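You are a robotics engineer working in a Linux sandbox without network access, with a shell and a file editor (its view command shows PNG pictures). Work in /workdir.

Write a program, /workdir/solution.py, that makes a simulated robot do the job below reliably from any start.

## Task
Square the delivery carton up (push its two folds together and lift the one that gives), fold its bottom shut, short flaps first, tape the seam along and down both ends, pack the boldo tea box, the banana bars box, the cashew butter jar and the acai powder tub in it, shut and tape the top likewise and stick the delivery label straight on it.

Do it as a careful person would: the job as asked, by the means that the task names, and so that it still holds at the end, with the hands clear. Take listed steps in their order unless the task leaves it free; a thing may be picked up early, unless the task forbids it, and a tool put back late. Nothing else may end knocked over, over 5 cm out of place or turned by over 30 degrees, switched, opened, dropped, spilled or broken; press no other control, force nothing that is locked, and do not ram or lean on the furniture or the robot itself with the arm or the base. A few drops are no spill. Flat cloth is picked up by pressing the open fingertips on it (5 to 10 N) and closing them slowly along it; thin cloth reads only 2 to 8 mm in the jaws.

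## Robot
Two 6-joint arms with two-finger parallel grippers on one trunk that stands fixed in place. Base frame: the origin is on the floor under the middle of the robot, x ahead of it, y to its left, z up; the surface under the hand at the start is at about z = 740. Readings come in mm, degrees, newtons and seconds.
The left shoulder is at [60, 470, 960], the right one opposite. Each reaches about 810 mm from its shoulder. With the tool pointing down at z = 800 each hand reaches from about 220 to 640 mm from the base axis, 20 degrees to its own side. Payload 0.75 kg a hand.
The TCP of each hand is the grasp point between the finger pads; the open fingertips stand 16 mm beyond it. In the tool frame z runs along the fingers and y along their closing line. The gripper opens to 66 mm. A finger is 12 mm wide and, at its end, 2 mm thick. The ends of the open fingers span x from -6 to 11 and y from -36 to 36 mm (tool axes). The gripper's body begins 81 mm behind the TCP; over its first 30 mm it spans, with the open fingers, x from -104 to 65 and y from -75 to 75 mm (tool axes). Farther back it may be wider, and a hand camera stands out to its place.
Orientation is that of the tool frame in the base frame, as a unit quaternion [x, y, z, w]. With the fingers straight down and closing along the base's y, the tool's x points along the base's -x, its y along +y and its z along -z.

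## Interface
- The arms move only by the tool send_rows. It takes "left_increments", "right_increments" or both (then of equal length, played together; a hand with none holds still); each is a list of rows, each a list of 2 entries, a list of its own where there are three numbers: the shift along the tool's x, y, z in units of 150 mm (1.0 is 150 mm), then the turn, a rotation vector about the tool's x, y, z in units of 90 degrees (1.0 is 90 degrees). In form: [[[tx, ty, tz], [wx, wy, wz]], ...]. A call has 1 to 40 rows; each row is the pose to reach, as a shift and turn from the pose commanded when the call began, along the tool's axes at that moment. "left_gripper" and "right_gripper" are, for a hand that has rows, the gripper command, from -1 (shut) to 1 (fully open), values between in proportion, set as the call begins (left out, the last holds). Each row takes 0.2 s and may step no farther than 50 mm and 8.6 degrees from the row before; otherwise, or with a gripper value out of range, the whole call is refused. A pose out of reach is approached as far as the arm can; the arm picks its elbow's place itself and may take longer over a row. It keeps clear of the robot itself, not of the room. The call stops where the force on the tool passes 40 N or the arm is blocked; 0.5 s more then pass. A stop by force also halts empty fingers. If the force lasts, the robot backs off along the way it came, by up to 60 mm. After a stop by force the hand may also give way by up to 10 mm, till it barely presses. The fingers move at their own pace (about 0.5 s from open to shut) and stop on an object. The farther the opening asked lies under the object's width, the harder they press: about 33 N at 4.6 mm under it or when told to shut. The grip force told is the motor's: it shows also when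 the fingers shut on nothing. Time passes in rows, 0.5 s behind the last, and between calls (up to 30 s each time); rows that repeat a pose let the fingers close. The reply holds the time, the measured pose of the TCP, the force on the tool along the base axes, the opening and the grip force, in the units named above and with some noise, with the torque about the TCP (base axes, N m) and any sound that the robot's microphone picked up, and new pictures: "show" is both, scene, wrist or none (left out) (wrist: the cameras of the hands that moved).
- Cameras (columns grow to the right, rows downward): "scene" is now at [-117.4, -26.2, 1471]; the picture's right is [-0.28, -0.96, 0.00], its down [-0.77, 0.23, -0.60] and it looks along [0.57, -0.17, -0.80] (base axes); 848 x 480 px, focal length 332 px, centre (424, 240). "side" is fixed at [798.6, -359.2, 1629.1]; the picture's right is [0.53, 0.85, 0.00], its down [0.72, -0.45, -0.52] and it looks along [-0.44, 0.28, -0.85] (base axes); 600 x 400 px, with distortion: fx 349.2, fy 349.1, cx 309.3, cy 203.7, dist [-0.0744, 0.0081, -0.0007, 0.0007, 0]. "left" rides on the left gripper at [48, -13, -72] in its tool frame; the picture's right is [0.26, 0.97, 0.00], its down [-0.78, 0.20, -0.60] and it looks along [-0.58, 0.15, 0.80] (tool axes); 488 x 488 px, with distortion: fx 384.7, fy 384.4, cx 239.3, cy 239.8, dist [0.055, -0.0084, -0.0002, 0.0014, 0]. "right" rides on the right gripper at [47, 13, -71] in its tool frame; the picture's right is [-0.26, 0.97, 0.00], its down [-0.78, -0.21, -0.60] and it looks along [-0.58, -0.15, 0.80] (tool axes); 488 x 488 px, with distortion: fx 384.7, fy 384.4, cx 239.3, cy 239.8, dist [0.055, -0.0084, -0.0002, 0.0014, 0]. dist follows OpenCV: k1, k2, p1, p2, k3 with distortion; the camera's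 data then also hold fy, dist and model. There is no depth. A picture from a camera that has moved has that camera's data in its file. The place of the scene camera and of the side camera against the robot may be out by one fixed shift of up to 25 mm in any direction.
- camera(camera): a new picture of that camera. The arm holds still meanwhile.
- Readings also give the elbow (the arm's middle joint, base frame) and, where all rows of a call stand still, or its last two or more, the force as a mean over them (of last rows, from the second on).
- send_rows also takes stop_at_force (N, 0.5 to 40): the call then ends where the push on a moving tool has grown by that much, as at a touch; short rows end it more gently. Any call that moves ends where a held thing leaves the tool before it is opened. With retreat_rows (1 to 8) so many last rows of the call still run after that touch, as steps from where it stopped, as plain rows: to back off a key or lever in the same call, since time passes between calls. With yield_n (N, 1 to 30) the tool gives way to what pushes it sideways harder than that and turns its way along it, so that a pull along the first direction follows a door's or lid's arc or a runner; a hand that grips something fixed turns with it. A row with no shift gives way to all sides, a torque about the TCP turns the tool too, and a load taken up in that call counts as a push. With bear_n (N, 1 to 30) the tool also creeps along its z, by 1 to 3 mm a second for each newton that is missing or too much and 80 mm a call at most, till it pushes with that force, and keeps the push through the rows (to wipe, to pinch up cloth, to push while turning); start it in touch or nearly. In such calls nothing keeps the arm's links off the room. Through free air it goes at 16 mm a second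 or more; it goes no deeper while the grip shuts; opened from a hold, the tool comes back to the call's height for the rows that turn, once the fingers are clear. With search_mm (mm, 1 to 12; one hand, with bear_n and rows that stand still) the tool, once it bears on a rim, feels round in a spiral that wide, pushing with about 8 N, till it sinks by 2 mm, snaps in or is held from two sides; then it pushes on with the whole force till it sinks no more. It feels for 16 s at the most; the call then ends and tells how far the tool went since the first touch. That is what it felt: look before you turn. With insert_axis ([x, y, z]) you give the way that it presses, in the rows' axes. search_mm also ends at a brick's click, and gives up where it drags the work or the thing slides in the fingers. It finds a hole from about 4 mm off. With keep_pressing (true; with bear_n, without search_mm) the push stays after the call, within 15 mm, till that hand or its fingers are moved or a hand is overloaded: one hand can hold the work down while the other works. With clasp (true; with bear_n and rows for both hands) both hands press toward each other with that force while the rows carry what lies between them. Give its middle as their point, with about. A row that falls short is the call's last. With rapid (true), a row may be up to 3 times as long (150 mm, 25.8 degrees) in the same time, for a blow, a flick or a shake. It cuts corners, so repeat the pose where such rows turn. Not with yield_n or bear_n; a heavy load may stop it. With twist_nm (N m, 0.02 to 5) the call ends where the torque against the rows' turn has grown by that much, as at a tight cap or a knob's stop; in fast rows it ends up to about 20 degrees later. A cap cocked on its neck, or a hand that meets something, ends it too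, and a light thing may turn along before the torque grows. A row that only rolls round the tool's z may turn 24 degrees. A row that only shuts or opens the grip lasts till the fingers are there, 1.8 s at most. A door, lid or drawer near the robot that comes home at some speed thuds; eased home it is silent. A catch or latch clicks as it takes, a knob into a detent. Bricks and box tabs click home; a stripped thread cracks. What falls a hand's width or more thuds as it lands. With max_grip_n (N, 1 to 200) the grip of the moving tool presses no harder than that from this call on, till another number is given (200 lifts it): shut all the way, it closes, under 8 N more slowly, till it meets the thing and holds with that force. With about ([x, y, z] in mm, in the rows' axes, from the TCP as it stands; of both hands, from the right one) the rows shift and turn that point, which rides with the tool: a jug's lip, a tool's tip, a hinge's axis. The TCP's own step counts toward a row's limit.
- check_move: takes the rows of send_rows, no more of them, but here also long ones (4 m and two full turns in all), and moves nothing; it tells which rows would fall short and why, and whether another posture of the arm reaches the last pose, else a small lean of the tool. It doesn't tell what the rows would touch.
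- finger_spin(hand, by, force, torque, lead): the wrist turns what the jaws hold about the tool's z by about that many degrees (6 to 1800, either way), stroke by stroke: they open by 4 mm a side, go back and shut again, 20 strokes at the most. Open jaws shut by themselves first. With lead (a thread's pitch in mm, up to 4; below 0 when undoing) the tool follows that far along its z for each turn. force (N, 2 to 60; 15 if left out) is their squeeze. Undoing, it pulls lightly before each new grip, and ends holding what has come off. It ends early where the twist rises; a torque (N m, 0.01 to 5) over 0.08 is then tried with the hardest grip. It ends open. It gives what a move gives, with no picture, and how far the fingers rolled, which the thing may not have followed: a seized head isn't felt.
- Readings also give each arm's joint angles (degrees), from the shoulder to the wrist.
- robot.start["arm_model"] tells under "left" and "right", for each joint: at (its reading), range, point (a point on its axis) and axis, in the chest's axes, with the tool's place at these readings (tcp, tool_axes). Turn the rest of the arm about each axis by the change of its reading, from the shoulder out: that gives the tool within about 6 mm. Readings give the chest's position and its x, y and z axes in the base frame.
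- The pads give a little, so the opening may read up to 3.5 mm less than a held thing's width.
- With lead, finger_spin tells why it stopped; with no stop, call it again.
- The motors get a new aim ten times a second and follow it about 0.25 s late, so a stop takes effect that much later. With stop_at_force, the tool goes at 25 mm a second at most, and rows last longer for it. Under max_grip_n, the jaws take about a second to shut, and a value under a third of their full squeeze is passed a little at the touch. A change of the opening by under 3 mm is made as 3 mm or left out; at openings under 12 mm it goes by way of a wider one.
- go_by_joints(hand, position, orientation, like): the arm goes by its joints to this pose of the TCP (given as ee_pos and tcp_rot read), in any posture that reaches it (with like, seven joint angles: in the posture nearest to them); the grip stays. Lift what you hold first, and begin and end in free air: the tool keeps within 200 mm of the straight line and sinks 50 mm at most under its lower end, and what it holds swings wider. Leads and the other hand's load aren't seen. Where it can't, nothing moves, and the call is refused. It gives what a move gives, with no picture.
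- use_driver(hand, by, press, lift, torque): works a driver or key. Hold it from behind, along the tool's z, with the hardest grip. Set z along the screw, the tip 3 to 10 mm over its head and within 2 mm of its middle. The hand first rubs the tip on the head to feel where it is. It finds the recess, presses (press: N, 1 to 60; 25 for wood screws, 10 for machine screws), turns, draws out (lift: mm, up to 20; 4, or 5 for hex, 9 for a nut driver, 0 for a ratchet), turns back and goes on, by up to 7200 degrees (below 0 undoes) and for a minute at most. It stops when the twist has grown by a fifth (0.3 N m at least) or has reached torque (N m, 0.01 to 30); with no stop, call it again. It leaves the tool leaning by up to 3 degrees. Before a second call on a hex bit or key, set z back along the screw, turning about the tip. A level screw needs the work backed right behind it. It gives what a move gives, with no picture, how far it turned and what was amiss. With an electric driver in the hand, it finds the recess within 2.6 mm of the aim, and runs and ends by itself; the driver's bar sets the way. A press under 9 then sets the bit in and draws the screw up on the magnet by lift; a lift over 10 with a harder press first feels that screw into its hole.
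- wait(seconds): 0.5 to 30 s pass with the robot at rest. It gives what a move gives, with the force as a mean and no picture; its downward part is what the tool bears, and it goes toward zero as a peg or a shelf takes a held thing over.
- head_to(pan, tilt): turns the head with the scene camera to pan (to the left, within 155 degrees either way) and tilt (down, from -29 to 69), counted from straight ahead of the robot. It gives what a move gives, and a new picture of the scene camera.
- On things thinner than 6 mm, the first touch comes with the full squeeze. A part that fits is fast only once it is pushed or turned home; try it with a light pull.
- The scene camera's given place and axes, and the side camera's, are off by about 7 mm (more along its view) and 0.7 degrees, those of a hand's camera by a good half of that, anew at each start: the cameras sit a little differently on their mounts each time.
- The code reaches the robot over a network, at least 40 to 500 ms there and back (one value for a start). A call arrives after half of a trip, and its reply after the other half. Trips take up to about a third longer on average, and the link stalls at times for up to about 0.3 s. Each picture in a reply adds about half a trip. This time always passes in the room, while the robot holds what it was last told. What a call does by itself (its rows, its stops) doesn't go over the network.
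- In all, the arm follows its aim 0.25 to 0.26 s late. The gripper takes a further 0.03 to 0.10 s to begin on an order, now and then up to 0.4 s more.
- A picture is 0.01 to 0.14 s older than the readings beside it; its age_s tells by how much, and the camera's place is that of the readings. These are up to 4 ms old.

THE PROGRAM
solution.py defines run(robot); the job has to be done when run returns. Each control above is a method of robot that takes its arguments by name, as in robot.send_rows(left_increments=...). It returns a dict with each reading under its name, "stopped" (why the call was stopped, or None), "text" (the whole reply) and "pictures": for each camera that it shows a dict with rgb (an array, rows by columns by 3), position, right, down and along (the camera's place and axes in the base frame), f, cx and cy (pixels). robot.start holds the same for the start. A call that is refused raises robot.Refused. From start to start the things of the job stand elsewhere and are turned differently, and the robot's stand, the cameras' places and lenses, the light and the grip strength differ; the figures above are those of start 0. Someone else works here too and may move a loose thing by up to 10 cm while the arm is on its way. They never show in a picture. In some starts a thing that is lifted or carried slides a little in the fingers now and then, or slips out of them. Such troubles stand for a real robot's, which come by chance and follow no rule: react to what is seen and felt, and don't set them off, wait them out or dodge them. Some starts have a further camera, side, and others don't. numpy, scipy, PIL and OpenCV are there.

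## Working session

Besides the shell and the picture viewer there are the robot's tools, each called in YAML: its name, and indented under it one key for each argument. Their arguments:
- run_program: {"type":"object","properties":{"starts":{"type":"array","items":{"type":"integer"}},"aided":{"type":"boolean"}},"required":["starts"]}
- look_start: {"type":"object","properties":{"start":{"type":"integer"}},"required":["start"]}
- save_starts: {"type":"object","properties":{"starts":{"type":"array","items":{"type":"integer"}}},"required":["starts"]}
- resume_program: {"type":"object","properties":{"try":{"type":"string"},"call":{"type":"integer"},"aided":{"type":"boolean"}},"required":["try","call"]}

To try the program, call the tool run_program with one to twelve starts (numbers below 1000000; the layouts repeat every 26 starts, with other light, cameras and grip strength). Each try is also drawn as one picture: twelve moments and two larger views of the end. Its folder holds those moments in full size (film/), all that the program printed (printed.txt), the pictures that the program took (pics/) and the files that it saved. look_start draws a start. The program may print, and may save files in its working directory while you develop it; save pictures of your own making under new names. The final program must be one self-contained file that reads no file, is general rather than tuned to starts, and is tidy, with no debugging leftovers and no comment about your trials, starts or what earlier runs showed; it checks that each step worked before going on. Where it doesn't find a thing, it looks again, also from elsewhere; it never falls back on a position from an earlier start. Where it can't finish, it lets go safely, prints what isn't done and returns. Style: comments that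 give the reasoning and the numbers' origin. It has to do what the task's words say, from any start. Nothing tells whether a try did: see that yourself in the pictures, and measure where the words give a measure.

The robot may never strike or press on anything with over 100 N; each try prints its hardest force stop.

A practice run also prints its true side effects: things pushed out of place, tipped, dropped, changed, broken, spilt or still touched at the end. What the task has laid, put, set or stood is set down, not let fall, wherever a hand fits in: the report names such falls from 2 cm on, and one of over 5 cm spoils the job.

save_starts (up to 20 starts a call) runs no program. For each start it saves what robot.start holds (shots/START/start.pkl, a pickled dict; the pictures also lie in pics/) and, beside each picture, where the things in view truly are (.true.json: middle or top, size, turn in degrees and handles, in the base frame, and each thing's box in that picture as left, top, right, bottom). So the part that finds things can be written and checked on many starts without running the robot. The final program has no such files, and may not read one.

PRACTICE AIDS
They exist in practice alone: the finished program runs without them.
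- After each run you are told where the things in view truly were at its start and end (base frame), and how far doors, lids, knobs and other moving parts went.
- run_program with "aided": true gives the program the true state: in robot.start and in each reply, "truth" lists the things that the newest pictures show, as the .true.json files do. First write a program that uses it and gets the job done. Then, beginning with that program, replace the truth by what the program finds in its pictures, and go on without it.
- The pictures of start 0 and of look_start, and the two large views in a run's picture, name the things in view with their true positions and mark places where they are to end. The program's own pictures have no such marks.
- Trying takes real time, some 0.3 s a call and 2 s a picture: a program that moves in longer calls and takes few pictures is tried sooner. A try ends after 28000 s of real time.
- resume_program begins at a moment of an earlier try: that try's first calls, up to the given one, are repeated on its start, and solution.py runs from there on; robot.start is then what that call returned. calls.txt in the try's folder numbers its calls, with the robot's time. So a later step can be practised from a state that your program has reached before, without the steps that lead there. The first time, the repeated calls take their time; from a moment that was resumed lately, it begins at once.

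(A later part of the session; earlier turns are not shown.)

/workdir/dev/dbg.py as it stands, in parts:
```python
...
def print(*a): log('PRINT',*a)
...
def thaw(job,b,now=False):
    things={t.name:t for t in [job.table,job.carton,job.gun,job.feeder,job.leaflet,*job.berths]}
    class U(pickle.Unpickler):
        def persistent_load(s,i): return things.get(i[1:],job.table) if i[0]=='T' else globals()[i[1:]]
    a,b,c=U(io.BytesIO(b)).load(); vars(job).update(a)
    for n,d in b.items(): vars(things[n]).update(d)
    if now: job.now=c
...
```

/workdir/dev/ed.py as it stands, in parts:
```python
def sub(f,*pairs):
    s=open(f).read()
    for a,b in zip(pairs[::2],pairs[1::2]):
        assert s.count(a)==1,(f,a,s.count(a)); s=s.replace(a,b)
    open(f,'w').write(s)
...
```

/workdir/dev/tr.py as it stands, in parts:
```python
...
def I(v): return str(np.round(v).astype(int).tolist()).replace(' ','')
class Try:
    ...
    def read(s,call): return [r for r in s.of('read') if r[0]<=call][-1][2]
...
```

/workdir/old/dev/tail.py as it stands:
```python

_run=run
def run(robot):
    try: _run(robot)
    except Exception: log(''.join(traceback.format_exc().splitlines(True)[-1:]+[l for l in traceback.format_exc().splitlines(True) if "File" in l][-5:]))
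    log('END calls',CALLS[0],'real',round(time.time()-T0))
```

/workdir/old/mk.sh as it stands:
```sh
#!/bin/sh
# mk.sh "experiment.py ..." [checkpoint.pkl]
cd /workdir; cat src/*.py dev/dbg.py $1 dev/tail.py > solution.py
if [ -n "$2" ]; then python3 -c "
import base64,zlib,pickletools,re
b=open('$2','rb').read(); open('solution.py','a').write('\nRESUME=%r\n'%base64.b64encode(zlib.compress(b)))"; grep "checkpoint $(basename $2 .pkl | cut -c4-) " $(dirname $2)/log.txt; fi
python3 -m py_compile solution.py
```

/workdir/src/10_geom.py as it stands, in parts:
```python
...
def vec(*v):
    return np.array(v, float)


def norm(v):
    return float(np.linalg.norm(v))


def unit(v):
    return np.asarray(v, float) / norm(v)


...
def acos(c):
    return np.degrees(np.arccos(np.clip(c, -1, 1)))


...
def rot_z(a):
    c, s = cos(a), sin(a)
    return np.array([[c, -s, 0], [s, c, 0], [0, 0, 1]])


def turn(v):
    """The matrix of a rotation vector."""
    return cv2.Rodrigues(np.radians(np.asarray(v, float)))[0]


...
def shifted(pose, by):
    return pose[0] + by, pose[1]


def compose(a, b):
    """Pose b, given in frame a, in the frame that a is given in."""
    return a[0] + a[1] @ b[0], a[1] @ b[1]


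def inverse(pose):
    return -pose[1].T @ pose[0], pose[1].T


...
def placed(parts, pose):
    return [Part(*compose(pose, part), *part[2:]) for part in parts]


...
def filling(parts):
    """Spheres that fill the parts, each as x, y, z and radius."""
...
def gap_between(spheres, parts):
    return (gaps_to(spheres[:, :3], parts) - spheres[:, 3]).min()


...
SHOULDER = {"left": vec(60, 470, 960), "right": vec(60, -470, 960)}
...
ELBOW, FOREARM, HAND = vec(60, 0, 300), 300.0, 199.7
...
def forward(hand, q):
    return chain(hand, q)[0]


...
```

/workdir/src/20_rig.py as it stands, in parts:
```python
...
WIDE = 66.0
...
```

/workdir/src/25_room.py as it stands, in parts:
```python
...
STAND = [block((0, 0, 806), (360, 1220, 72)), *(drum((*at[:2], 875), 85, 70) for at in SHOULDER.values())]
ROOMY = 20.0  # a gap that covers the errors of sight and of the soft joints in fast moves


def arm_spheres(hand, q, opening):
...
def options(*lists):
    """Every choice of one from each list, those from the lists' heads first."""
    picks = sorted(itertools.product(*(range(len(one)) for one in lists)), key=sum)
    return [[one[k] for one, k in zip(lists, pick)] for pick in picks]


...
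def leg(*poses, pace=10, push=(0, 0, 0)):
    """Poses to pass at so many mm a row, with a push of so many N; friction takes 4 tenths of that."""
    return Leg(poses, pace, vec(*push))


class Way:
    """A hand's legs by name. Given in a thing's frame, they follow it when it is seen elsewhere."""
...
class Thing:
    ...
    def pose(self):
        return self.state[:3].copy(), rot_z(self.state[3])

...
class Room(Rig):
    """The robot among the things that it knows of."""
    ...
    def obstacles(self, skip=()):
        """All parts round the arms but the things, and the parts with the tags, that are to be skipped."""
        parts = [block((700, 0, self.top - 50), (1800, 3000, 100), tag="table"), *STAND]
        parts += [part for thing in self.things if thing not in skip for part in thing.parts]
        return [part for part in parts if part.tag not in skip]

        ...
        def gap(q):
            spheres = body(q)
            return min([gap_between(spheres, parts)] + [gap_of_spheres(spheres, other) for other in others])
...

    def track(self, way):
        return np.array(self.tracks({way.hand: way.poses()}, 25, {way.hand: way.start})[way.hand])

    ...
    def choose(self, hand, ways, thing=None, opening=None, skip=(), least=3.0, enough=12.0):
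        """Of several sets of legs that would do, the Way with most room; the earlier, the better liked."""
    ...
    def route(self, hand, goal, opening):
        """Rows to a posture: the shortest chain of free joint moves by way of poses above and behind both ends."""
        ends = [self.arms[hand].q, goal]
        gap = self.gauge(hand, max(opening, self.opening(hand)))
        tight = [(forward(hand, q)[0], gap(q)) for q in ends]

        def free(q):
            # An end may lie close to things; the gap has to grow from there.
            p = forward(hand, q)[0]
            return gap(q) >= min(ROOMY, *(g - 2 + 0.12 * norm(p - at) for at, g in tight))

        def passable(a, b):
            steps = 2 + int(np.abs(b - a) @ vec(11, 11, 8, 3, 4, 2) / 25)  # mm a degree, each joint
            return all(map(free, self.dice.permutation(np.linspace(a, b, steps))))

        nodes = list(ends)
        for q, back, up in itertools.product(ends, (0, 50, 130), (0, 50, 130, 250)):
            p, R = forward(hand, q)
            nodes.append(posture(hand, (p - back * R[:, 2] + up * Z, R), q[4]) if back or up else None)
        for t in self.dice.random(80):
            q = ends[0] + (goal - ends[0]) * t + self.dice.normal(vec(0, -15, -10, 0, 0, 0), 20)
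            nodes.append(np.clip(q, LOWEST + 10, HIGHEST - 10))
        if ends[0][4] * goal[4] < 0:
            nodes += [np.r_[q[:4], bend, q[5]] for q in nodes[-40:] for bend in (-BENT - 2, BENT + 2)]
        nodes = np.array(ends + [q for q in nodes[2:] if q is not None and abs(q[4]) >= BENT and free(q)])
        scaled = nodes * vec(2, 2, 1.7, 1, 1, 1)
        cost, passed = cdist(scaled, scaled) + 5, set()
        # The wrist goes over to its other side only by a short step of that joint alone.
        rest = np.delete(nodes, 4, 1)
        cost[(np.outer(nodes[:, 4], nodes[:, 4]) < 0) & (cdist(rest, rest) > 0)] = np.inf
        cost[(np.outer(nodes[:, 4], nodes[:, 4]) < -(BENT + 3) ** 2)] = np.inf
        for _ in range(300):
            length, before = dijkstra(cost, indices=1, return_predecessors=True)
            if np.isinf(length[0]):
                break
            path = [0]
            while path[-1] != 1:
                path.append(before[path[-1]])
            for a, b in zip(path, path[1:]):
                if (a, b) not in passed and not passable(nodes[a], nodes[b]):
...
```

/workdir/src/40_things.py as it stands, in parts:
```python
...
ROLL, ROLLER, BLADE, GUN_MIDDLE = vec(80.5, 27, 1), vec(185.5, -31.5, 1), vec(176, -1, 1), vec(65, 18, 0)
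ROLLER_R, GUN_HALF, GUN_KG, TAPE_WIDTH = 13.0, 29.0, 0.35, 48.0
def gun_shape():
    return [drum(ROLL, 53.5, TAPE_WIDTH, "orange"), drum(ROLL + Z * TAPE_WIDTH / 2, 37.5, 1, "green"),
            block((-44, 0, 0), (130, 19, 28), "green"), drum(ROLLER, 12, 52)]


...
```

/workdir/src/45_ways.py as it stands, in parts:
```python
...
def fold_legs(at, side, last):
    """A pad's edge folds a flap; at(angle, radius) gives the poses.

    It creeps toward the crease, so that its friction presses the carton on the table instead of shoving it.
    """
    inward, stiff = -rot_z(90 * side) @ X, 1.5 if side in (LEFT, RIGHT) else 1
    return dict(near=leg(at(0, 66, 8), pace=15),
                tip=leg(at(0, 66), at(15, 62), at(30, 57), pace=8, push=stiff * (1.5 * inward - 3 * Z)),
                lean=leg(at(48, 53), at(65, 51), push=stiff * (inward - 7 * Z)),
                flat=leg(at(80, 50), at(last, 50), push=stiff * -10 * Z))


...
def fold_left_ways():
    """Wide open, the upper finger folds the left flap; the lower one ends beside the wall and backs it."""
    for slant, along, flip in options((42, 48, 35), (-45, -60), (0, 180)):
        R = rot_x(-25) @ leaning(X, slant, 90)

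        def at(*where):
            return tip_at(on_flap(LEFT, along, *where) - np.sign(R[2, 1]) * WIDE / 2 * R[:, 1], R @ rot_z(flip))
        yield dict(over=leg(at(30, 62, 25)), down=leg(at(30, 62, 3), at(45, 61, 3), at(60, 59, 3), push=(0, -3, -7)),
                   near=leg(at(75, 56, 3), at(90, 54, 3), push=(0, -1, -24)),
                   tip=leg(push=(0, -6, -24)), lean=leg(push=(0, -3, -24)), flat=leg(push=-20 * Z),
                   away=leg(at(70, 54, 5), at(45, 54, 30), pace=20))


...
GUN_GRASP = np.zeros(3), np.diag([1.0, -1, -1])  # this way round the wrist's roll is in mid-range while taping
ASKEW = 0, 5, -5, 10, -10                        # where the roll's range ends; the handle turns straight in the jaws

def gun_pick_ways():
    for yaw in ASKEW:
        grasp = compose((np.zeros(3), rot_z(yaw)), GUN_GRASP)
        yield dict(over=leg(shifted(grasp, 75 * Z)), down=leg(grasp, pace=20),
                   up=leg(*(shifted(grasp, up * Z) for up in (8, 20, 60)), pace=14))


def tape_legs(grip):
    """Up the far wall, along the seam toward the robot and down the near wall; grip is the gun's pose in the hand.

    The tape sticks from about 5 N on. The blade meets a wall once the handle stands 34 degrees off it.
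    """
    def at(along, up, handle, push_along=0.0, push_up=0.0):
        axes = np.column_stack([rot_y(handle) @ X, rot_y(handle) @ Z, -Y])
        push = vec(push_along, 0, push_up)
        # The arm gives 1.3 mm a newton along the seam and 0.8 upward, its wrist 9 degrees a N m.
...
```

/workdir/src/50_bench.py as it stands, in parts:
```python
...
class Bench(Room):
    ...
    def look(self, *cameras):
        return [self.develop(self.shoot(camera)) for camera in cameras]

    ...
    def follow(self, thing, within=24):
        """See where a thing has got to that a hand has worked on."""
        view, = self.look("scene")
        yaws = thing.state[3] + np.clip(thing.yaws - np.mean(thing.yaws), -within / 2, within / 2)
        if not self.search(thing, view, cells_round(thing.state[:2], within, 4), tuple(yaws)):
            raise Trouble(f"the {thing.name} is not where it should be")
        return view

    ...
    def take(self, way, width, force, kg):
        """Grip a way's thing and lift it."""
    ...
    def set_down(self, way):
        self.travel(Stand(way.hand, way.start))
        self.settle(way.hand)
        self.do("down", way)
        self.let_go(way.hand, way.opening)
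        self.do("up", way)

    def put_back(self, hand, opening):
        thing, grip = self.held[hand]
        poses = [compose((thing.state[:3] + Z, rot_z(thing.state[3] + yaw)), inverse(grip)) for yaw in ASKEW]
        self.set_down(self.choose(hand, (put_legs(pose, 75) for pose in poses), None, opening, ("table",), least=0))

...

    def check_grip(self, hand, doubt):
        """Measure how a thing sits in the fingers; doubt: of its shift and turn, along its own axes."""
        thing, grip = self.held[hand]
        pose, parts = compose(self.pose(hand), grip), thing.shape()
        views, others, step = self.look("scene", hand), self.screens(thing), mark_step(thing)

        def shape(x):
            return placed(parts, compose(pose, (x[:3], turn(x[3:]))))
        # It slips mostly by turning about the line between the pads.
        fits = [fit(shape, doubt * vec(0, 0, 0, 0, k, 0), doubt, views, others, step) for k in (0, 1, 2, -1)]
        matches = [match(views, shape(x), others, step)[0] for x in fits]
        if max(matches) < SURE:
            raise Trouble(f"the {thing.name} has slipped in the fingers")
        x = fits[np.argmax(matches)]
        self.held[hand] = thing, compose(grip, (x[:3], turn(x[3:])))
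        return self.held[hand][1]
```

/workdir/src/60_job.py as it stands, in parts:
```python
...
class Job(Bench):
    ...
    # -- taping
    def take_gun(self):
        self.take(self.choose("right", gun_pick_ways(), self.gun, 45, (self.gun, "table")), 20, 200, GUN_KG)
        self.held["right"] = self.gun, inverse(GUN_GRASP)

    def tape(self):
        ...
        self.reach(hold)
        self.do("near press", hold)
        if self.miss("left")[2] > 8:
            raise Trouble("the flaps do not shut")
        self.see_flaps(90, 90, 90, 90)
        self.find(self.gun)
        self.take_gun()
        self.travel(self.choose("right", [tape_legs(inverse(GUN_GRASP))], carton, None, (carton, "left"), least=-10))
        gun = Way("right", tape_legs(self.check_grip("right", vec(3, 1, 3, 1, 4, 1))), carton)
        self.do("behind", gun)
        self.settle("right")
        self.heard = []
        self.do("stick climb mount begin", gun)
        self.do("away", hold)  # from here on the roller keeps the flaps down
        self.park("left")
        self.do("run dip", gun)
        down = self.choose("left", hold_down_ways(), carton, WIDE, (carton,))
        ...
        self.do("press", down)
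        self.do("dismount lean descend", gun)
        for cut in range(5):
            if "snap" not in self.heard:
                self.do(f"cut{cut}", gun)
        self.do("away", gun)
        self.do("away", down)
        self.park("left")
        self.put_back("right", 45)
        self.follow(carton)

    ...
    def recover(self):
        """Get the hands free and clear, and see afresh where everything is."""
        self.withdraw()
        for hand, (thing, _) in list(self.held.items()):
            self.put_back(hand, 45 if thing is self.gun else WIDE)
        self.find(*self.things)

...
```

```bash
cd /workdir && cat dev/dbg.py; cat mk.sh dev/once.py; cat dev/tr.py; cat sm lg; sed -n '/^def posture/,/^def weight/p' src/10_geom.py
```

```text
# ================= development only
import os,pickle,signal,sys,threading,time,base64,zlib,traceback,io
np.set_printoptions(precision=1, suppress=True, linewidth=170)
DRY=globals().get('DRY',False); T0=time.time(); CALLS=[0]; RIG=[]; TRUTH={}; FRESH={}
def watchdog(seconds):
    def bite():
        threading.Event().wait(seconds); log('WATCHDOG'); os._exit(3)
    threading.Thread(target=bite,daemon=True).start(); signal.alarm(int(seconds)+30)
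def log(*a):
    with open('log.txt','a') as f: _print(*a,file=f)
_print=print
def print(*a): log('PRINT',*a)
def dump(*a):
    if not DRY:
        with open('trace.pkl','ab') as f: pickle.dump((CALLS[0],)+a,f)
def I(v): return str(np.round(v).astype(int).tolist()).replace(' ','')
def tsum():
    T={n.replace('delivery carton','C').strip():t for n,t in FRESH.items()}; s=''
    if 'C' in T: s+='C%s y%d t%d '%(I(T['C']['centre']),T['C']['yaw'],T['C']['tilt'])
    for w in('left','right'):
        if 'C %s wall'%w in T: s+='W%d '%(T['C %s wall'%w]['now']); break
    for e in('bottom','top'):
        a=[(str(int(T['C %s %s flap'%(w,e)]['now'])) if 'C %s %s flap'%(w,e) in T else '?') for w in('left','right','front','back')]
        if set(a)-{'?','0'}: s+=e[0].upper()+':'+','.join(a)+' '
    return s
def patch(cls):
    def deco(f):
        old=getattr(cls,f.__name__); setattr(cls,f.__name__,lambda self,*a,**k:f(old,self,*a,**k))
    return deco
class Dev:
  @patch(Rig)
  def call(old,self,name,**a):
    try: r=old(self,name,**a)
    except self.robot.Refused as e: log('  ! refused',name,str(e)[:300]); raise
    CALLS[0]+=1
    odd=[l for l in r['text'].split('\n') if l and not l.startswith(('left_','right_','time_s','chest','head pan','taken','left joints allow','right joints allow'))]
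    if odd or r['stopped']: log('  !',CALLS[0],name,odd,r['stopped'])
    if r.get('truth'):
        FRESH.clear(); FRESH.update({t['name']:t for t in r['truth']}); TRUTH.update(FRESH); dump('truth',dict(FRESH))
    if 'time_s' in r: dump('read',r['time_s'],{h:dict(q=self.arms[h].q,pose=self.pose(h),F=r[h+'_ft_force'],M=r[h+'_moment'],o=self.opening(h)) for h in HANDS})
    return r
  @patch(Bench)
  def shoot(old,self,camera):
    v=old(self,camera); v.id=CALLS[0]; dump('view',camera,v.joints,v.openings); return v
  @patch(Bench)
  def calibrate(old,self):
    r=old(self); dump('cal',self.errors,self.whites); log('  zeros',[a.zero for a in self.arms.values()]); return r
  @patch(Bench)
  def refit(old,self,thing,views,*a,**k):
    dump('refit',thing.name,[v.id for v in views],freeze(self)); s=thing.state.copy(); ok=old(self,thing,views,*a,**k)
    dump('fitted',thing.name,thing.state.copy(),ok)
    if not DRY: log('    see',thing.name,[v.id for v in views][:3],'%.2f'%match(views,thing.parts,self.screens(thing),mark_step(thing))[0],I(thing.state),'d'+I(thing.state-s) if ok else 'NO')
    return ok
  @patch(Bench)
  def check_grip(old,self,hand,*a,**k):
    g=self.held[hand][1]; dump('grip',hand,freeze(self)); r=old(self,hand,*a,**k); d=compose(inverse(g),self.held[hand][1]); log('    grip',d[0],turn_of(d[1])); return r
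  @patch(Room)
  def do(old,self,names,*ways):
    for n in names.split():
        old(self,n,*ways); FRESH.clear()
        if SNAP and not DRY and n not in('over','near'): self.shoot('scene')
        if not DRY: log('  #%d t%.0f %s'%(CALLS[0],self.now['time_s'],n),*['%s m%s F%s o%.0f'%(w.hand[0].upper(),I(w.frame[1].T@self.miss(w.hand)),I(w.frame[1].T@self.now[w.hand+'_ft_force']),self.opening(w.hand)) for w in ways],tsum())
  @patch(Room)
  def choose(old,self,hand,ways,thing=None,opening=None,skip=(),**k):
    seen=[]; t=time.time()
    def spy():
        for w in ways: seen.append(w); yield w
    try: w=old(self,hand,spy(),thing,opening,skip,**k)
    except Trouble:
        LAST[:]=self,hand,seen,thing,thing and thing.state.copy(),opening,skip; raise
    log('    chose',hand[0].upper(),list(w.legs)[1:3],[i for i,v in enumerate(seen) if v is w.legs],'gap %.0f'%self.judge(w,self.gauge(hand,opening,skip))[0],I(w.start)); return w
LAST=[]
def why():
    self,hand,ways,thing,state,opening,skip=LAST; g=self.gauge(hand,opening,skip)
    if thing: thing.state=state
    W=[w for legs in ways for b in(1,-1) for w in [Way(hand,legs,thing,opening,b)] if all(posture(hand,p,b) is not None for p in w.poses())]
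    J=[self.judge(w,g)[0] for w in W]; log('  WHY',hand,ways and list(ways[0]),len(W),'reachable of',len(ways),np.round(sorted(J)[-6:]))
    if J and max(J)>-1e9:
        w=W[int(np.argmax(J))]; S=self.swept(w); log('    [',*[n+I([g(posture(hand,p,w.bend)) for p in w.poses(n)]) for n in w.legs])
        log('   ',{n:round(v) for n,v in [(t.name,gap_between(S,t.parts)) for t in self.things if t not in skip]+[('table',gap_between(S,self.obstacles()[:1])),('stand',gap_between(S,STAND))]+[(h,gap_of_spheres(S,self.body(h)(self.arms[h].q))) for h in HANDS if h!=hand] if v<12})
    elif ways:
        w=Way(hand,ways[0],thing)
        for b in(1,-1): log('   ',[(n,round(norm(p[0]-p[1][:,2]*HAND-SHOULDER[hand]))) if posture(hand,p,b) is None else I(posture(hand,p,b)[3:]) for n in w.legs for p in w.poses(n)])
def freeze(job):
    things={t.name:t for t in [job.table,job.carton,job.gun,job.feeder,job.leaflet,*job.berths]}
    class P(pickle.Pickler):
        def persistent_id(s,o):
            if isinstance(o,Thing): return 'T'+o.name
            if callable(o) and globals().get(getattr(o,'__name__',None)) is o and getattr(o,'__module__',None)==__name__: return 'G'+o.__name__
    f=io.BytesIO()
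    P(f).dump(({k:v for k,v in vars(job).items() if k not in('robot','now','berths','dice')},{n:{k:v for k,v in vars(t).items() if getattr(v,'__name__','')!='<lambda>'} for n,t in things.items()},{k:v for k,v in job.now.items() if k.startswith(HANDS)}))
    return f.getvalue()
def thaw(job,b,now=False):
    things={t.name:t for t in [job.table,job.carton,job.gun,job.feeder,job.leaflet,*job.berths]}
    class U(pickle.Unpickler):
        def persistent_load(s,i): return things.get(i[1:],job.table) if i[0]=='T' else globals()[i[1:]]
    a,b,c=U(io.BytesIO(b)).load(); vars(job).update(a)
    for n,d in b.items(): vars(things[n]).update(d)
    if now: job.now=c
def trace_back():
    L=traceback.format_exc(chain=False).splitlines(); log('  EXC',L[-1][:300],'<',' < '.join(l.split(', in ')[-1]+':'+l.split('line ')[1].split(',')[0] for l in L[::-1] if l.startswith('  File') and 'lambda' not in l))
    if 'no room or reach' in L[-1] and LAST: why()
class Done(BaseException): pass
class Dev2:
  @patch(Job)
  def recover(old,job):
    if DRY or globals().get('ONCE'): raise Done
    log('  RECOVER')
    try: old(job)
    except Exception: trace_back(); raise
  @patch(Job)
  def stages(old,job):
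    RIG[:]=[job]; first=0
    if 'RESUME' in globals():
        first,CALLS[0],b=min(map(pickle.loads,pickle.loads(zlib.decompress(base64.b64decode(RESUME)))),key=lambda c:thaw(job,c[2],True) or sum(norm(vec(*job.now[h+'_joint angles'])-job.robot.start[h+'_joint angles']) for h in HANDS))
        thaw(job,b); job.now=job.robot.start
    def wrapped(k,name,stage):
        def go():
            if k>=UPTO: raise Done
            log('== %d %s #%d t%.0f real %.0f'%(k,name,CALLS[0],job.now['time_s'],time.time()-T0))
            if not os.path.exists('ck%d.pkl'%k): pickle.dump((k,CALLS[0],freeze(job)),open('ck%d.pkl'%k,'wb'))
            try: stage()
            except Exception: trace_back(); raise
        return name,go
    return [wrapped(k,*s) for k,s in enumerate(old(job))][first:]
_run=run
def run(robot):
    watchdog(LIMIT)
    try: _run(robot)
    except Done: pass
    except Trouble: pass
    except Exception: trace_back()
    log('END #%d t%.0f real %.0f'%(CALLS[0],RIG[0].now['time_s'],time.time()-T0))
    open('end.pkl','wb').write(freeze(RIG[0]))
    if not DRY:
        for c in('scene','left','right'): RIG[0].shoot(c)
        robot.head_to(pan=150,tilt=0)
#!/bin/sh
# [UPTO=n] [SNAP=0] [LIMIT=s] mk.sh [runs/X/ckN.pkl ...] : development build of solution.py
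cd /workdir; cat src/*.py dev/dbg.py $EXTRA > solution.py; echo "UPTO,SNAP,LIMIT=${UPTO:-99},${SNAP:-1},${LIMIT:-6000}" >> solution.py
if [ -n "$1" ]; then python3 -c "
import base64,zlib,pickle,sys
B=[open(f,'rb').read() for f in sys.argv[1:]]; open('solution.py','a').write('RESUME=%r\n'%base64.b64encode(zlib.compress(pickle.dumps(B)))); print('resume at calls',[pickle.loads(b)[1] for b in B])" "$@"; fi
python3 -m py_compile solution.py
ONCE=1
"""reading a try's trace"""
from pv import *
DRY=True; exec(open('/workdir/dev/dbg.py').read().split('def freeze')[1].split('def trace_back')[0].join(['import io\ndef freeze','']))
def I(v): return str(np.round(v).astype(int).tolist()).replace(' ','')
class Try:
    def __init__(s,name):
        if isinstance(name,int): name=sorted(glob.glob(f'/workdir/runs/*_start{name}'))[-1]
        s.d=d=name if '/' in name else '/workdir/runs/'+name; s.R=[]; f=open(d+'/trace.pkl','rb')
        while f.peek(1): s.R.append(pickle.load(f))
        s.cal=next((r[2:] for r in s.R if r[1]=='cal'),None)
    def of(s,kind): return [(r[0],)+r[2:] for r in s.R if r[1]==kind]
    def job(s,call=1e9):
        """the job as at the last refit/grip up to a call"""
        class F: start=None
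        j=Job(F); thaw(j,[r for r in s.R if r[1] in('refit','grip') and r[0]<=call][-1][-1],True); return j
    def view(s,id,j=None):
        _,cam,q,o=[r for r in s.of('view') if r[0]==id][0]; ids=[r[0] for r in s.of('view') if r[1]==cam]; f=sorted(glob.glob(f'{s.d}/pics/*_{cam}.png'),key=lambda f:int(f.split('/')[-1].split('_')[0]))[ids.index(id)-len(ids)-(cam=='scene')][:-4]; c=json.load(open(f+'.json')); c['rgb']=cv2.imread(f+'.png')[:,:,::-1].copy()
        v=View(cam,c,q,o); v.id=id; return (j or s.job()).develop(v)
    def truth(s,call=1e9):
        T={}
        for c,t in s.of('truth'):
            if c<=call: T.update(t)
        return T
    def read(s,call): return [r for r in s.of('read') if r[0]<=call][-1][2]
def show(ims,n=4):
    cv2.imwrite('/workdir/v/a.png',grid(ims,min(n,len(ims))))
if os.path.exists('/workdir/v/a.png'): os.remove('/workdir/v/a.png')
#!/bin/sh
# sm RUN : stage / trouble summary of each start of a run
for d in /workdir/runs/$1_*; do echo "--- $(basename $d): $(grep '^==' $d/log.txt | awk '{printf "%s ", $2}') $(grep '^END' $d/log.txt)"
awk '/^==/{s=$2} /^  #/{c=$1} /EXC|PRINT|WATCHDOG/{print s, c, $0}' $d/log.txt | sed "s/<run_path>.//; s/ < go:.*//; s/EXC Trouble: //; s/:[0-9]* </ </g" | cut -c1-${W:-190} | head -${N:-4}; done
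#!/bin/sh
# lg start from-pattern [lines] : part of the newest try's log at that start
d=$(ls -d /workdir/runs/*_start$1 | tail -1); echo "--- $d"
sed -n "/$2/,\$p" $d/log.txt | grep -v '^    chose' | sed "s/; the commanded pose is now the measured one//; s/'\] stopped.*//; s/<run_path>.//; s/ (the readings are from after the stop)//" | cut -c1-${W:-170} | head -${3:-30}
def posture(hand, pose, bend=1):
    """The joint angles for a pose with the wrist bent to the side of that sign; None if out of reach."""
    p, R = pose
    d = p - R[:, 2] * HAND - SHOULDER[hand]
    far, upper = norm(d), norm(ELBOW)
    if not 100 < far < STRETCH:
        return None
    crank = atan2(ELBOW[0], ELBOW[2])
    waist = atan2(d[1], d[0])
    lift = atan2(np.hypot(d[0], d[1]), d[2]) - crank \
        - acos((upper ** 2 + far ** 2 - FOREARM ** 2) / (2 * upper * far))
    elbow = 180 + crank - acos((upper ** 2 + FOREARM ** 2 - far ** 2) / (2 * upper * FOREARM))
    M = (rot_z(waist) @ rot_y(lift + elbow - 90)).T @ R @ rot_y(-90)
    s = np.sign(bend)
    q = SENSE[hand] * (waist, lift, elbow, atan2(s * M[1, 0], -s * M[2, 0]), s * acos(M[0, 0]),
                       atan2(s * M[0, 1], s * M[0, 2]))
    return q if np.all(q >= LOWEST) and np.all(q <= HIGHEST) and abs(q[4]) >= BENT else None


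def weight_torques(hand, q, load):
```

```bash
cd /workdir && for s in 14 2 3 11 20; do echo "-- $s"; sed -n '/^== 3/,/^== 4/p' runs/078_start$s/log.txt | grep -E ' (tip|lean|flat) ' | cut -d' ' -f5- | sed 's/ F\[[-0-9,]*\]//g; s/ t[0-9]* / /'; done; cat dev/stubs.py | head -70; cat dry.py | head -70
```

```text
-- 14
tip L m[-8,-10,-2] o36 R m[10,-6,8] o44 C[513,-66,866] y154 W87 B:19,20,0,-1 
lean L m[-6,-9,1] o35 R m[4,-4,-1] o44 C[514,-64,866] y154 W87 B:64,57,0,-1 
flat L m[-6,-6,-7] o35 R m[4,-4,-4] o44 C[514,-63,866] y154 W87 B:106,106,0,-1 
tip L m[-3,0,-5] o66 R m[6,-4,-2] o36 C[513,-66,866] y154 W87 B:90,90,90,25 T:?,0,-1,? 
lean L m[-3,0,-5] o66 R m[5,-1,1] o35 C[513,-66,866] y154 W87 B:90,90,90,62 T:?,0,-1,? 
flat L m[-3,0,-5] o66 R m[4,-2,-1] o34 C[513,-66,866] y154 W87 B:90,90,90,90 T:?,0,-1,? 
-- 2
tip L m[-8,-9,0] o36 R m[14,-6,6] o45 C[472,-64,866] y154 W88 B:16,20,0,-1 
lean L m[-5,-8,4] o35 R m[4,-4,-2] o45 C[473,-62,866] y154 W88 B:65,56,0,-1 T:0,?,1,? 
flat L m[-5,-5,-5] o36 R m[4,-3,-3] o45 C[473,-61,866] y153 W88 B:106,104,0,-1 T:0,?,2,? 
tip L m[-3,-2,-4] o66 R m[2,-2,-1] o36 C[471,-64,866] y154 W88 B:90,90,90,30 T:?,0,-2,? 
lean L m[-3,-2,-4] o66 R m[2,1,1] o35 C[471,-64,866] y154 W88 B:90,90,90,65 T:?,0,-2,? 
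flat L m[-3,-1,-4] o66 R m[1,-1,0] o35 C[471,-64,866] y154 W88 B:90,90,90,90 T:?,0,-1,? 
-- 3
tip L m[-9,-11,-3] o36 R m[11,-6,4] o45 C[464,-56,866] y155 W88 B:18,20,0,-1 
lean L m[-6,-9,0] o36 R m[4,-4,-2] o45 C[465,-54,866] y155 W88 B:65,59,0,-1 
flat L m[-6,-5,-7] o36 R m[2,-4,-6] o45 C[465,-53,866] y155 W88 B:109,105,0,-1 T:0,?,2,? 
tip L m[-2,3,-1] o66 R m[5,-6,-1] o37 C[465,-57,866] y156 W87 B:90,90,90,22 
lean L m[-1,3,-1] o66 R m[5,-3,1] o35 C[465,-58,866] y156 W87 B:90,90,90,60 
flat L m[-1,2,-1] o66 R m[4,-3,-1] o35 C[465,-58,866] y156 W87 B:90,90,90,90 
-- 11
tip L m[-8,-11,-2] o36 R m[8,-4,7] o45 C[472,-58,866] y154 W88 B:21,21,0,-1 
lean L m[-5,-9,2] o36 R m[3,-3,-1] o45 C[473,-56,866] y154 W88 B:65,60,0,-1 
flat L m[-5,-6,-6] o36 R m[2,-4,-5] o45 C[472,-55,866] y154 W89 B:107,104,0,-1 T:0,?,2,? 
tip L m[-3,2,-4] o66 R m[4,-4,-1] o37 C[473,-56,866] y154 W88 B:90,90,90,21 
lean L m[-3,2,-4] o66 R m[3,0,3] o35 C[473,-56,866] y154 W88 B:90,90,90,60 
flat L m[-3,1,-3] o66 R m[2,-1,0] o35 C[472,-57,866] y154 W88 B:90,90,90,90 
-- 20
tip L m[-9,-12,-2] o36 R m[12,-7,4] o44 C[516,-63,866] y153 W88 B:17,20,0,-1 
lean L m[-5,-10,2] o36 R m[8,-6,-2] o44 C[517,-61,866] y153 W88 B:62,57,0,-1 
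flat L m[-4,-6,-5] o36 R m[4,-6,-6] o44 C[517,-61,866] y153 W88 B:110,100,0,-1 T:0,?,2,? 
tip L m[0,4,-5] o66 R m[6,-5,-1] o36 C[521,-60,866] y153 W87 B:90,90,90,21 T:?,0,3,? 
lean L m[0,4,-5] o66 R m[6,-1,1] o34 C[521,-60,866] y153 W87 B:90,90,90,61 T:?,0,3,? 
flat L m[0,5,-5] o66 R m[4,-2,-1] o34 C[521,-59,866] y153 W87 B:90,90,90,90 T:?,0,4,? 
class V: id=0
def calibrate(self):
    for h in HANDS: self.arms[h].q=self.joints(h); self.arms[h].sent=self.read_pose(h)
    self.park(*HANDS); return [V]
def search(self,thing,view,cells=None,yaws=None):
    if not thing.state[:2].any(): thing.state=L[thing.name].copy()
    return True
def find_table(self,v): self.table.state=L['table']
Bench.calibrate=calibrate; Bench.search=search; Bench.find_table=find_table
Bench.look=lambda self,*c:[V]*len(c); Bench.refit=lambda *a,**k:True; Bench.scan=lambda *a,**k:None
Bench.check_grip=lambda self,hand,*a:self.held[hand][1]
Job.break_open=lambda self,l,r:self.do('squeeze start',l,r) or True
_sd=Bench.set_down
def set_down(self,way): t=self.held[way.hand][0]; s=t.state; _sd(self,way); t is self.gun or log('SHIFT',way.hand,t.name,I(s),I(t.state))
Bench.set_down=set_down
#!/usr/bin/env python3
"""dry.py start..: runs solution.py on an ideal fake robot with perception stubbed; logs in /tmp/dry/N/log.txt"""
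import os; os.environ['OMP_NUM_THREADS']=os.environ['OPENBLAS_NUM_THREADS']='1'
import sys,pickle,json,glob,shutil,numpy as np
def one(s):
    G={'__name__':'sol','DRY':True}; exec(compile(open('/workdir/solution.py').read(),'/workdir/solution.py','exec'),G)
    d=f'/tmp/dry/{s}'; shutil.rmtree(d,True); os.makedirs(d); os.chdir(d); L=pickle.load(open(f'/workdir/data/layout{s}.pkl','rb'))
    class Fake:
        class Refused(Exception): pass
        def __init__(self): self.start=pickle.load(open(f'/workdir/shots/{s}/start.pkl','rb')); self.t=0; self.o={h:66 for h in G['HANDS']}
        def __getattr__(self,name):
            def f(**a):
                r=dict(self.start,truth=[],text='',stopped=None); rig=G['RIG'][0]
                self.t+=.8+.2*len(a.get('left_increments') or a.get('right_increments') or [])+a.get('seconds',0)
                for h in G['HANDS']:
                    q=rig.arms[h].q-rig.arms[h].zero; p,R=G['forward'](h,q)
                    if h+'_gripper' in a:
                        w=[getattr(t,'size',[0,20 if t is rig.gun else 3.5])[1] for t in rig.things if G['gaps_to'](p[None],t.parts)[0]<4]
                        self.o[h]=max([33*(a[h+'_gripper']+1)]+w)
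                    r[h+'_opening']=self.o[h]; r[h+'_ee_pos']=p; r[h+'_tcp_rot']=G['Rotation'].from_matrix(R).as_quat(); r[h+'_joint angles']=np.insert(q,2,0)
                r['time_s']=self.t; return r
            return f
    exec(open('/workdir/dev/stubs.py').read(),dict(G,G=G,L=L))
    G['run'](Fake()); T=open('log.txt').read().split('\n'); k=[i for i,l in enumerate(T) if l.startswith('==')][-1]
    return f'{s}: {T[k]} shifts {sum("SHIFT" in l for l in T)} | '+'\n'.join(l for l in T[k:] if l.startswith(('  EXC','  WHY','    {','    [','END','PRINT')))
if __name__=='__main__':
    from multiprocessing import Pool
    S=list(map(int,sys.argv[1:])) or range(26)
    seen=set()
    for r in (Pool(2,maxtasksperchild=1).imap(one,S) if len(S)>1 else map(one,S)):
        L=r.split('\n'); key=L[0].split('|')[1]
        print(r if key not in seen or 'EXC' not in key else L[0].split('|')[0]+'(same) '+key[-60:],flush=True); seen.add(key)
```

```bash
cd /workdir && cat dev/ed.py && cat > /tmp/e.py <<'E'
import sys; sys.path.insert(0,'/workdir/dev')
from ed import *
sub('src/45_ways.py','''push=stiff * (1.5 * inward - 3 * Z)),
                lean=leg(at(48, 53), at(65, 51), push=stiff * (inward - 7 * Z)),
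                flat=leg(at(80, 50), at(last, 50), push=stiff * -10 * Z))''','''push=stiff * (6 * inward - 4 * Z)),
                lean=leg(at(48, 53), at(65, 51), push=stiff * (3.5 * inward - 7 * Z)),
                flat=leg(at(80, 50), at(last, 50), push=stiff * (2 * inward - 8 * Z)))''')
sub('src/45_ways.py','tip=leg(push=(0, -6, -24)), lean=leg(push=(0, -3, -24))','tip=leg(push=(0, -8, -24)), lean=leg(push=(0, -4, -24))')
s=open('src/45_ways.py').read()
a=s.index('def gun_pick_ways'); b=s.index('def tape_legs')
s=s[:a]+'''def gun_lifts(home):
    """The hand's poses from the grip on the lying gun till it is up; home: the way toward the shoulder.

    Lifted level, the gun would swing down between the pads. So it is slid nearer if it lies far
    out, and tilted on its nose before it leaves the table.
    """
    for slide, down, yaw in options((0, 40, 80, 120, 160), (-90, -60, -30, 0), ASKEW):
        toward = rot_z(down) @ X
        nose = ROLLER + ROLLER_R * toward - GUN_HALF * Z

        def at(tilt, up=0, by=slide):
            R = turn(np.cross(Z, toward) * tilt)
            return compose((by * home + up * Z, rot_z(yaw)), compose((nose - R @ nose, R), GUN_GRASP))
        yield [at(0, 0, 0), at(0, 1), at(18), at(36), at(54), at(54, 60)]


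'''+s[b:]
open('src/45_ways.py','w').write(s)

sub('src/25_room.py','''    def track(self, way):''','''    def ease(self, hand, q):
        """By how many degrees a posture is on the safe side for what the hand carries.

        With the elbow straighter than this, friction reads as a force that stops the arm. With the
        tool steeper than this, the pads' friction no longer bears the gun's nose.
        """
        if self.arms[hand].load < HEAVY:
            return q[2] - 48
        return min(q[2] - 62, acos(abs(forward(hand, q)[1][2, 2])) - 47)

    def track(self, way):''')
sub('src/25_room.py','''ROOMY = 20.0  # a gap that covers the errors of sight and of the soft joints in fast moves
''','''ROOMY = 20.0  # a gap that covers the errors of sight and of the soft joints in fast moves
HEAVY = 0.3   # kg; of the things carried only the tape gun weighs more
''')
sub('src/25_room.py','''        tight = [(forward(hand, q)[0], gap(q)) for q in ends]
''','''        tight = [(forward(hand, q)[0], gap(q)) for q in ends]
        ease = min(0, *(self.ease(hand, q) - 1 for q in ends))
''')
sub('src/25_room.py','''            return gap(q) >= min(ROOMY, *(g - 2 + 0.12 * norm(p - at) for at, g in tight))''',
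'''            return self.ease(hand, q) >= ease and gap(q) >= min(ROOMY, *(g - 2 + 0.12 * norm(p - at) for at, g in tight))''')

sub('src/60_job.py','''    def take_gun(self):
        self.take(self.choose("right", gun_pick_ways(), self.gun, 45, (self.gun, "table")), 20, 200, GUN_KG)
        self.held["right"] = self.gun, inverse(GUN_GRASP)
''','''    def gun_lifts(self):
        """The lifts that keep the gun clear of other things, and the elbow bent under its weight."""
        gun, others = self.gun, self.obstacles((self.gun, "table"))
        room = min(10, gap_between(filling(gun.parts), others) - 3)
        for lift in gun_lifts(unit((SHOULDER["right"] - gun.state[:3]) * (1, 1, 0)) @ gun.pose[1]):
            poses = [compose(gun.pose, pose) for pose in lift[1:]]
            swept = np.vstack([filling(placed(gun_shape(), compose(pose, inverse(GUN_GRASP)))) for pose in poses])
            if max(stretch("right", pose) for pose in poses) < 545 and gap_between(swept, others) > room:
                yield lift

    def take_gun(self):
        ways = (dict(over=leg(shifted(lift[0], 75 * Z)), down=leg(lift[0], pace=20), up=leg(*lift[1:], pace=16))
                for lift in self.gun_lifts())
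        self.take(self.choose("right", ways, self.gun, 45, (self.gun, "table")), 20, 200, GUN_KG)
        self.held["right"] = self.gun, inverse(GUN_GRASP)

    def put_gun_back(self):
        ways = (dict(over=leg(lift[-1]), down=leg(*lift[-2::-1], pace=14), up=leg(shifted(lift[0], 75 * Z), pace=25))
                for lift in self.gun_lifts())
        self.set_down(self.choose("right", ways, self.gun, 45, ("table",), least=0))
''')
sub('src/60_job.py','''        self.put_back("right", 45)
        self.follow(carton)''','''        self.put_gun_back()
        self.follow(carton)''')
sub('src/60_job.py','''            self.put_back(hand, 45 if thing is self.gun else WIDE)''','''            self.put_gun_back() if thing is self.gun else self.put_back(hand, WIDE)''')
sub('src/60_job.py','''self.check_grip("right", vec(3, 1, 3, 1, 4, 1))''','''self.check_grip("right", vec(3, 1, 3, 1, 4, 1), "scene", "left")''')
sub('src/50_bench.py','def check_grip(self, hand, doubt):','def check_grip(self, hand, doubt, *cameras):')
sub('src/50_bench.py','views, others, step = self.look("scene", hand), self','views, others, step = self.look(*cameras), self')
sub('src/10_geom.py','''def posture(hand, pose, bend=1):''','''def stretch(hand, pose):
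    """How far the wrist is from the shoulder."""
    return norm(pose[0] - pose[1][:, 2] * HAND - SHOULDER[hand])


def posture(hand, pose, bend=1):''')
E
python3 /tmp/e.py && UPTO=5 ./mk.sh && time ./dry.py 2>&1 | cut -c1-200
```

```text
def sub(f,*pairs):
    s=open(f).read()
    for a,b in zip(pairs[::2],pairs[1::2]):
        assert s.count(a)==1,(f,a,s.count(a)); s=s.replace(a,b)
    open(f,'w').write(s)
def cut(f,a,b,new):
    """replace from the first a up to (not including) the next b; b None = to the end"""
    s=open(f).read(); i=s.index(a); j=len(s) if b is None else s.index(b,i+1)
    open(f,'w').write(s[:i]+new+s[j:])
0: == 4 tape the bottom #84 t207 real 7 shifts 2 |   EXC sol.Trouble: the right arm finds no free way < route:675 < travel:679 < tape:2036 < go:2298
END #96 t235 real 8
1: == 4 tape the bottom #81 t199 real 6 shifts 2 | END #126 t308 real 9
2: == 4 tape the bottom #75 t190 real 6 shifts 1 | END #120 t304 real 9
3: == 4 tape the bottom #84 t205 real 7 shifts 2 (same) s no free way < route:675 < travel:679 < tape:2036 < go:2298
4: == 4 tape the bottom #113 t260 real 8 shifts 4 (same) s no free way < route:675 < travel:679 < tape:2036 < go:2298
5: == 4 tape the bottom #88 t211 real 7 shifts 2 (same) s no free way < route:675 < travel:679 < tape:2036 < go:2298
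6: == 4 tape the bottom #84 t207 real 6 shifts 2 (same) s no free way < route:675 < travel:679 < tape:2036 < go:2298
7: == 4 tape the bottom #109 t255 real 7 shifts 4 (same) s no free way < route:675 < travel:679 < tape:2036 < go:2298
8: == 4 tape the bottom #84 t202 real 11 shifts 2 | END #129 t314 real 14
9: == 4 tape the bottom #75 t175 real 5 shifts 1 (same) s no free way < route:675 < travel:679 < tape:2036 < go:2298
10: == 4 tape the bottom #88 t213 real 5 shifts 2 | END #133 t328 real 9
11: == 4 tape the bottom #75 t186 real 7 shifts 1 | END #120 t298 real 8
12: == 4 tape the bottom #84 t202 real 10 shifts 2 (same) s no free way < route:675 < travel:679 < tape:2036 < go:2298
13: == 4 tape the bottom #94 t226 real 7 shifts 3 (same) s no free way < route:675 < travel:679 < tape:2036 < go:2298
14: == 4 tape the bottom #89 t202 real 6 shifts 2 | END #132 t313 real 8
15: == 4 tape the bottom #92 t220 real 8 shifts 2 | END #137 t332 real 10
16: == 4 tape the bottom #75 t185 real 13 shifts 1 (same) s no free way < route:675 < travel:679 < tape:2036 < go:2298
17: == 4 tape the bottom #98 t235 real 18 shifts 3 (same) s no free way < route:675 < travel:679 < tape:2036 < go:2298
18: == 4 tape the bottom #80 t197 real 6 shifts 2 | END #125 t307 real 9
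19: == 4 tape the bottom #71 t168 real 5 shifts 1 (same) s no free way < route:675 < travel:679 < tape:2036 < go:2298
20: == 4 tape the bottom #80 t199 real 7 shifts 2 | END #125 t313 real 9
21: == 4 tape the bottom #88 t208 real 6 shifts 2 (same) s no free way < route:675 < travel:679 < tape:2036 < go:2298
22: == 4 tape the bottom #109 t259 real 7 shifts 4 | END #154 t370 real 10
23: == 4 tape the bottom #94 t222 real 6 shifts 3 (same) s no free way < route:675 < travel:679 < tape:2036 < go:2298
24: == 4 tape the bottom #88 t220 real 7 shifts 2 | END #131 t330 real 9
25: == 4 tape the bottom #84 t201 real 7 shifts 2 | END #129 t312 real 9
real	2m1.689s
user	3m58.766s
sys	0m1.105s
```

```bash
cd /workdir && cat > dev/g1.py <<'E'
from tr import *
import sys
for s in map(int,sys.argv[1:]):
    class F: start=None
    j=Job(F); thaw(j,open(f'/tmp/dry/{s}/ck4.pkl','rb').read(),True)
    w=Way('right',tape_legs(inverse(GUN_GRASP)),j.carton)
    print(s,'gun',I(j.gun.state),'carton',I(j.carton.state[:4]))
    for b in (1,-1):
        Q=[posture('right',p,b) for p in w.poses()]
        if all(q is not None for q in Q): print('   tape',b,I(Q[0]),I(Q[-1]),'minq3',round(min(q[2] for q in Q)))
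    for k,l in enumerate(itertools.islice(j.gun_lifts(),1)):
        for b in (1,-1):
            Q=[posture('right',compose(j.gun.pose,p),b) for p in l]
            if all(q is not None for q in Q): print('   lift',b,I(Q[0]),I(Q[-1]),I(100*compose(j.gun.pose,l[-1])[1][:,2]))
E
cd dev; python3 g1.py 0 1 2 3 4 5 6 7 8 9 12 13 14; grep chose /tmp/dry/0/log.txt | tail -2
```

```text
    chose R ['down', 'up'] [7] gap 32 [-22,20,107,0,54,145]
    chose R ['behind', 'stick'] [0] gap 60 [10,21,86,-78,-55,72]Traceback (most recent call last):
  File "/workdir/dev/g1.py", line 5, in <module>
    j=Job(F); thaw(j,open(f'/tmp/dry/{s}/ck4.pkl','rb').read(),True)
              ~~~~^^^^^^^^^^^^^^^^^^^^^^^^^^^^^^^^^^^^^^^^^^^^^^^^^^
  File "<string>", line 15, in thaw
TypeError: 'int' object is not iterable
```

```bash
cd /workdir/dev && sed -i "s|thaw(j,open(f'/tmp/dry/{s}/ck4.pkl','rb').read(),True)|thaw(j,pickle.load(open(f'/tmp/dry/{s}/ck4.pkl','rb'))[2],True)|" g1.py && python3 g1.py 0 1 2 3 4 5 6 7 8 9 12 13 14
```

```text
0 gun [431,-619,769,13] carton [430,-135,917,-27]
   tape -1 [10,21,86,-78,-55,72] [73,-13,124,25,-23,-53] minq3 86
   lift 1 [-22,29,109,0,42,145] [-40,51,65,31,109,125] [-18,79,-59]
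1 gun [400,-610,769,0] carton [430,-135,917,-27]
   tape -1 [10,21,86,-78,-55,72] [73,-13,124,25,-23,-53] minq3 86
   lift 1 [-22,25,117,0,38,158] [-45,41,86,35,97,125] [0,81,-59]
2 gun [625,-455,769,26] carton [430,-135,917,-27]
   tape -1 [10,21,86,-78,-55,72] [73,-13,124,25,-23,-53] minq3 86
   lift 1 [2,57,54,0,70,155] [-19,48,72,36,102,129] [-36,73,-59]
3 gun [474,-578,769,0] carton [430,-135,917,-27]
   tape -1 [10,21,86,-78,-55,72] [73,-13,124,25,-23,-53] minq3 86
   lift 1 [-15,33,101,0,46,166] [-37,46,74,41,97,134] [0,81,-59]
4 gun [358,-647,769,12] carton [430,-135,917,-27]
   tape -1 [10,21,86,-78,-55,72] [73,-13,124,25,-23,-53] minq3 86
   lift 1 [-31,23,122,0,35,138] [-48,44,78,25,106,116] [-16,79,-59]
5 gun [437,-633,769,-7] carton [430,-135,917,-27]
   tape -1 [10,21,86,-78,-55,72] [73,-13,124,25,-23,-53] minq3 86
   lift 1 [-23,31,106,0,43,163] [-46,45,77,39,97,131] [9,80,-59]
6 gun [347,-666,769,-5] carton [430,-135,917,-27]
   tape -1 [10,21,86,-78,-55,72] [73,-13,124,25,-23,-53] minq3 86
   lift 1 [-34,23,121,0,36,151] [-56,40,86,31,99,121] [7,81,-59]
7 gun [448,-691,769,-8] carton [430,-135,917,-27]
   tape -1 [10,21,86,-78,-55,72] [73,-13,124,25,-23,-53] minq3 86
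   lift 1 [-30,36,96,0,48,158] [-51,46,74,37,100,130] [11,80,-59]
8 gun [460,-517,769,11] carton [430,-135,917,-27]
   tape -1 [10,21,86,-78,-55,72] [73,-13,124,25,-23,-53] minq3 86
   lift 1 [-7,30,108,0,42,163] [-29,44,79,39,97,130] [-15,79,-59]
9 gun [500,-546,769,16] carton [430,-135,917,-27]
   tape -1 [10,21,86,-78,-55,72] [73,-13,124,25,-23,-53] minq3 86
   lift 1 [-10,36,96,0,48,154] [-30,48,70,35,103,129] [-22,78,-59]
12 gun [425,-598,769,9] carton [430,-135,917,-27]
   tape -1 [10,21,86,-78,-55,72] [73,-13,124,25,-23,-53] minq3 86
   lift 1 [-19,28,112,0,40,152] [-40,46,75,33,103,126] [-13,80,-59]
13 gun [338,-697,769,-11] carton [430,-135,917,-27]
   tape -1 [10,21,86,-78,-55,72] [73,-13,124,25,-23,-53] minq3 86
   lift 1 [-39,24,119,0,37,152] [-61,42,84,32,99,122] [16,79,-59]
14 gun [598,-549,769,19] carton [475,-135,917,-27]
   tape -1 [9,29,72,-82,-55,78] [64,-10,121,3,-21,-32] minq3 72
   lift 1 [-8,52,64,0,65,153] [-29,45,77,34,102,125] [-26,76,-59]
```

```bash
cd /workdir && cat > /tmp/e.py <<'E'
import sys; sys.path.insert(0,'/workdir/dev')
from ed import *
sub('src/25_room.py','''        for t in self.dice.random(80):
            q = ends[0] + (goal - ends[0]) * t + self.dice.normal(vec(0, -15, -10, 0, 0, 0), 20)
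''','''        for t in self.dice.random(120):
            q = ends[0] + (goal - ends[0]) * t + self.dice.normal(vec(0, -15, 0, 0, 0, 0), vec(20, 20, 20, 40, 25, 25))
''','for q in nodes[-40:] for bend','for q in nodes[-60:] for bend','for _ in range(300):','for _ in range(800):')
E
python3 /tmp/e.py && UPTO=5 ./mk.sh && time ./dry.py 0 3 4 5 6 7 9 12 2 14 2>&1 | cut -c1-200
```

```text
0: == 4 tape the bottom #84 t207 real 7 shifts 2 | END #129 t320 real 11
3: == 4 tape the bottom #84 t204 real 7 shifts 2 | END #129 t314 real 9
4: == 4 tape the bottom #113 t260 real 9 shifts 4 | END #158 t370 real 12
5: == 4 tape the bottom #88 t210 real 7 shifts 2 | END #133 t320 real 9
6: == 4 tape the bottom #84 t208 real 7 shifts 2 | END #129 t318 real 9
7: == 4 tape the bottom #109 t254 real 8 shifts 4 | END #154 t365 real 10
9: == 4 tape the bottom #75 t176 real 6 shifts 1 | END #118 t283 real 8
12: == 4 tape the bottom #84 t200 real 10 shifts 2 | END #129 t310 real 13
2: == 4 tape the bottom #75 t190 real 6 shifts 1 | END #120 t303 real 8
14: == 4 tape the bottom #89 t202 real 7 shifts 2 | END #132 t310 real 9
real	0m54.040s
user	1m39.359s
sys	0m0.470s
```

```bash
cd /workdir
LIMIT=4000 ./mk.sh
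```

```text
(no output)
```

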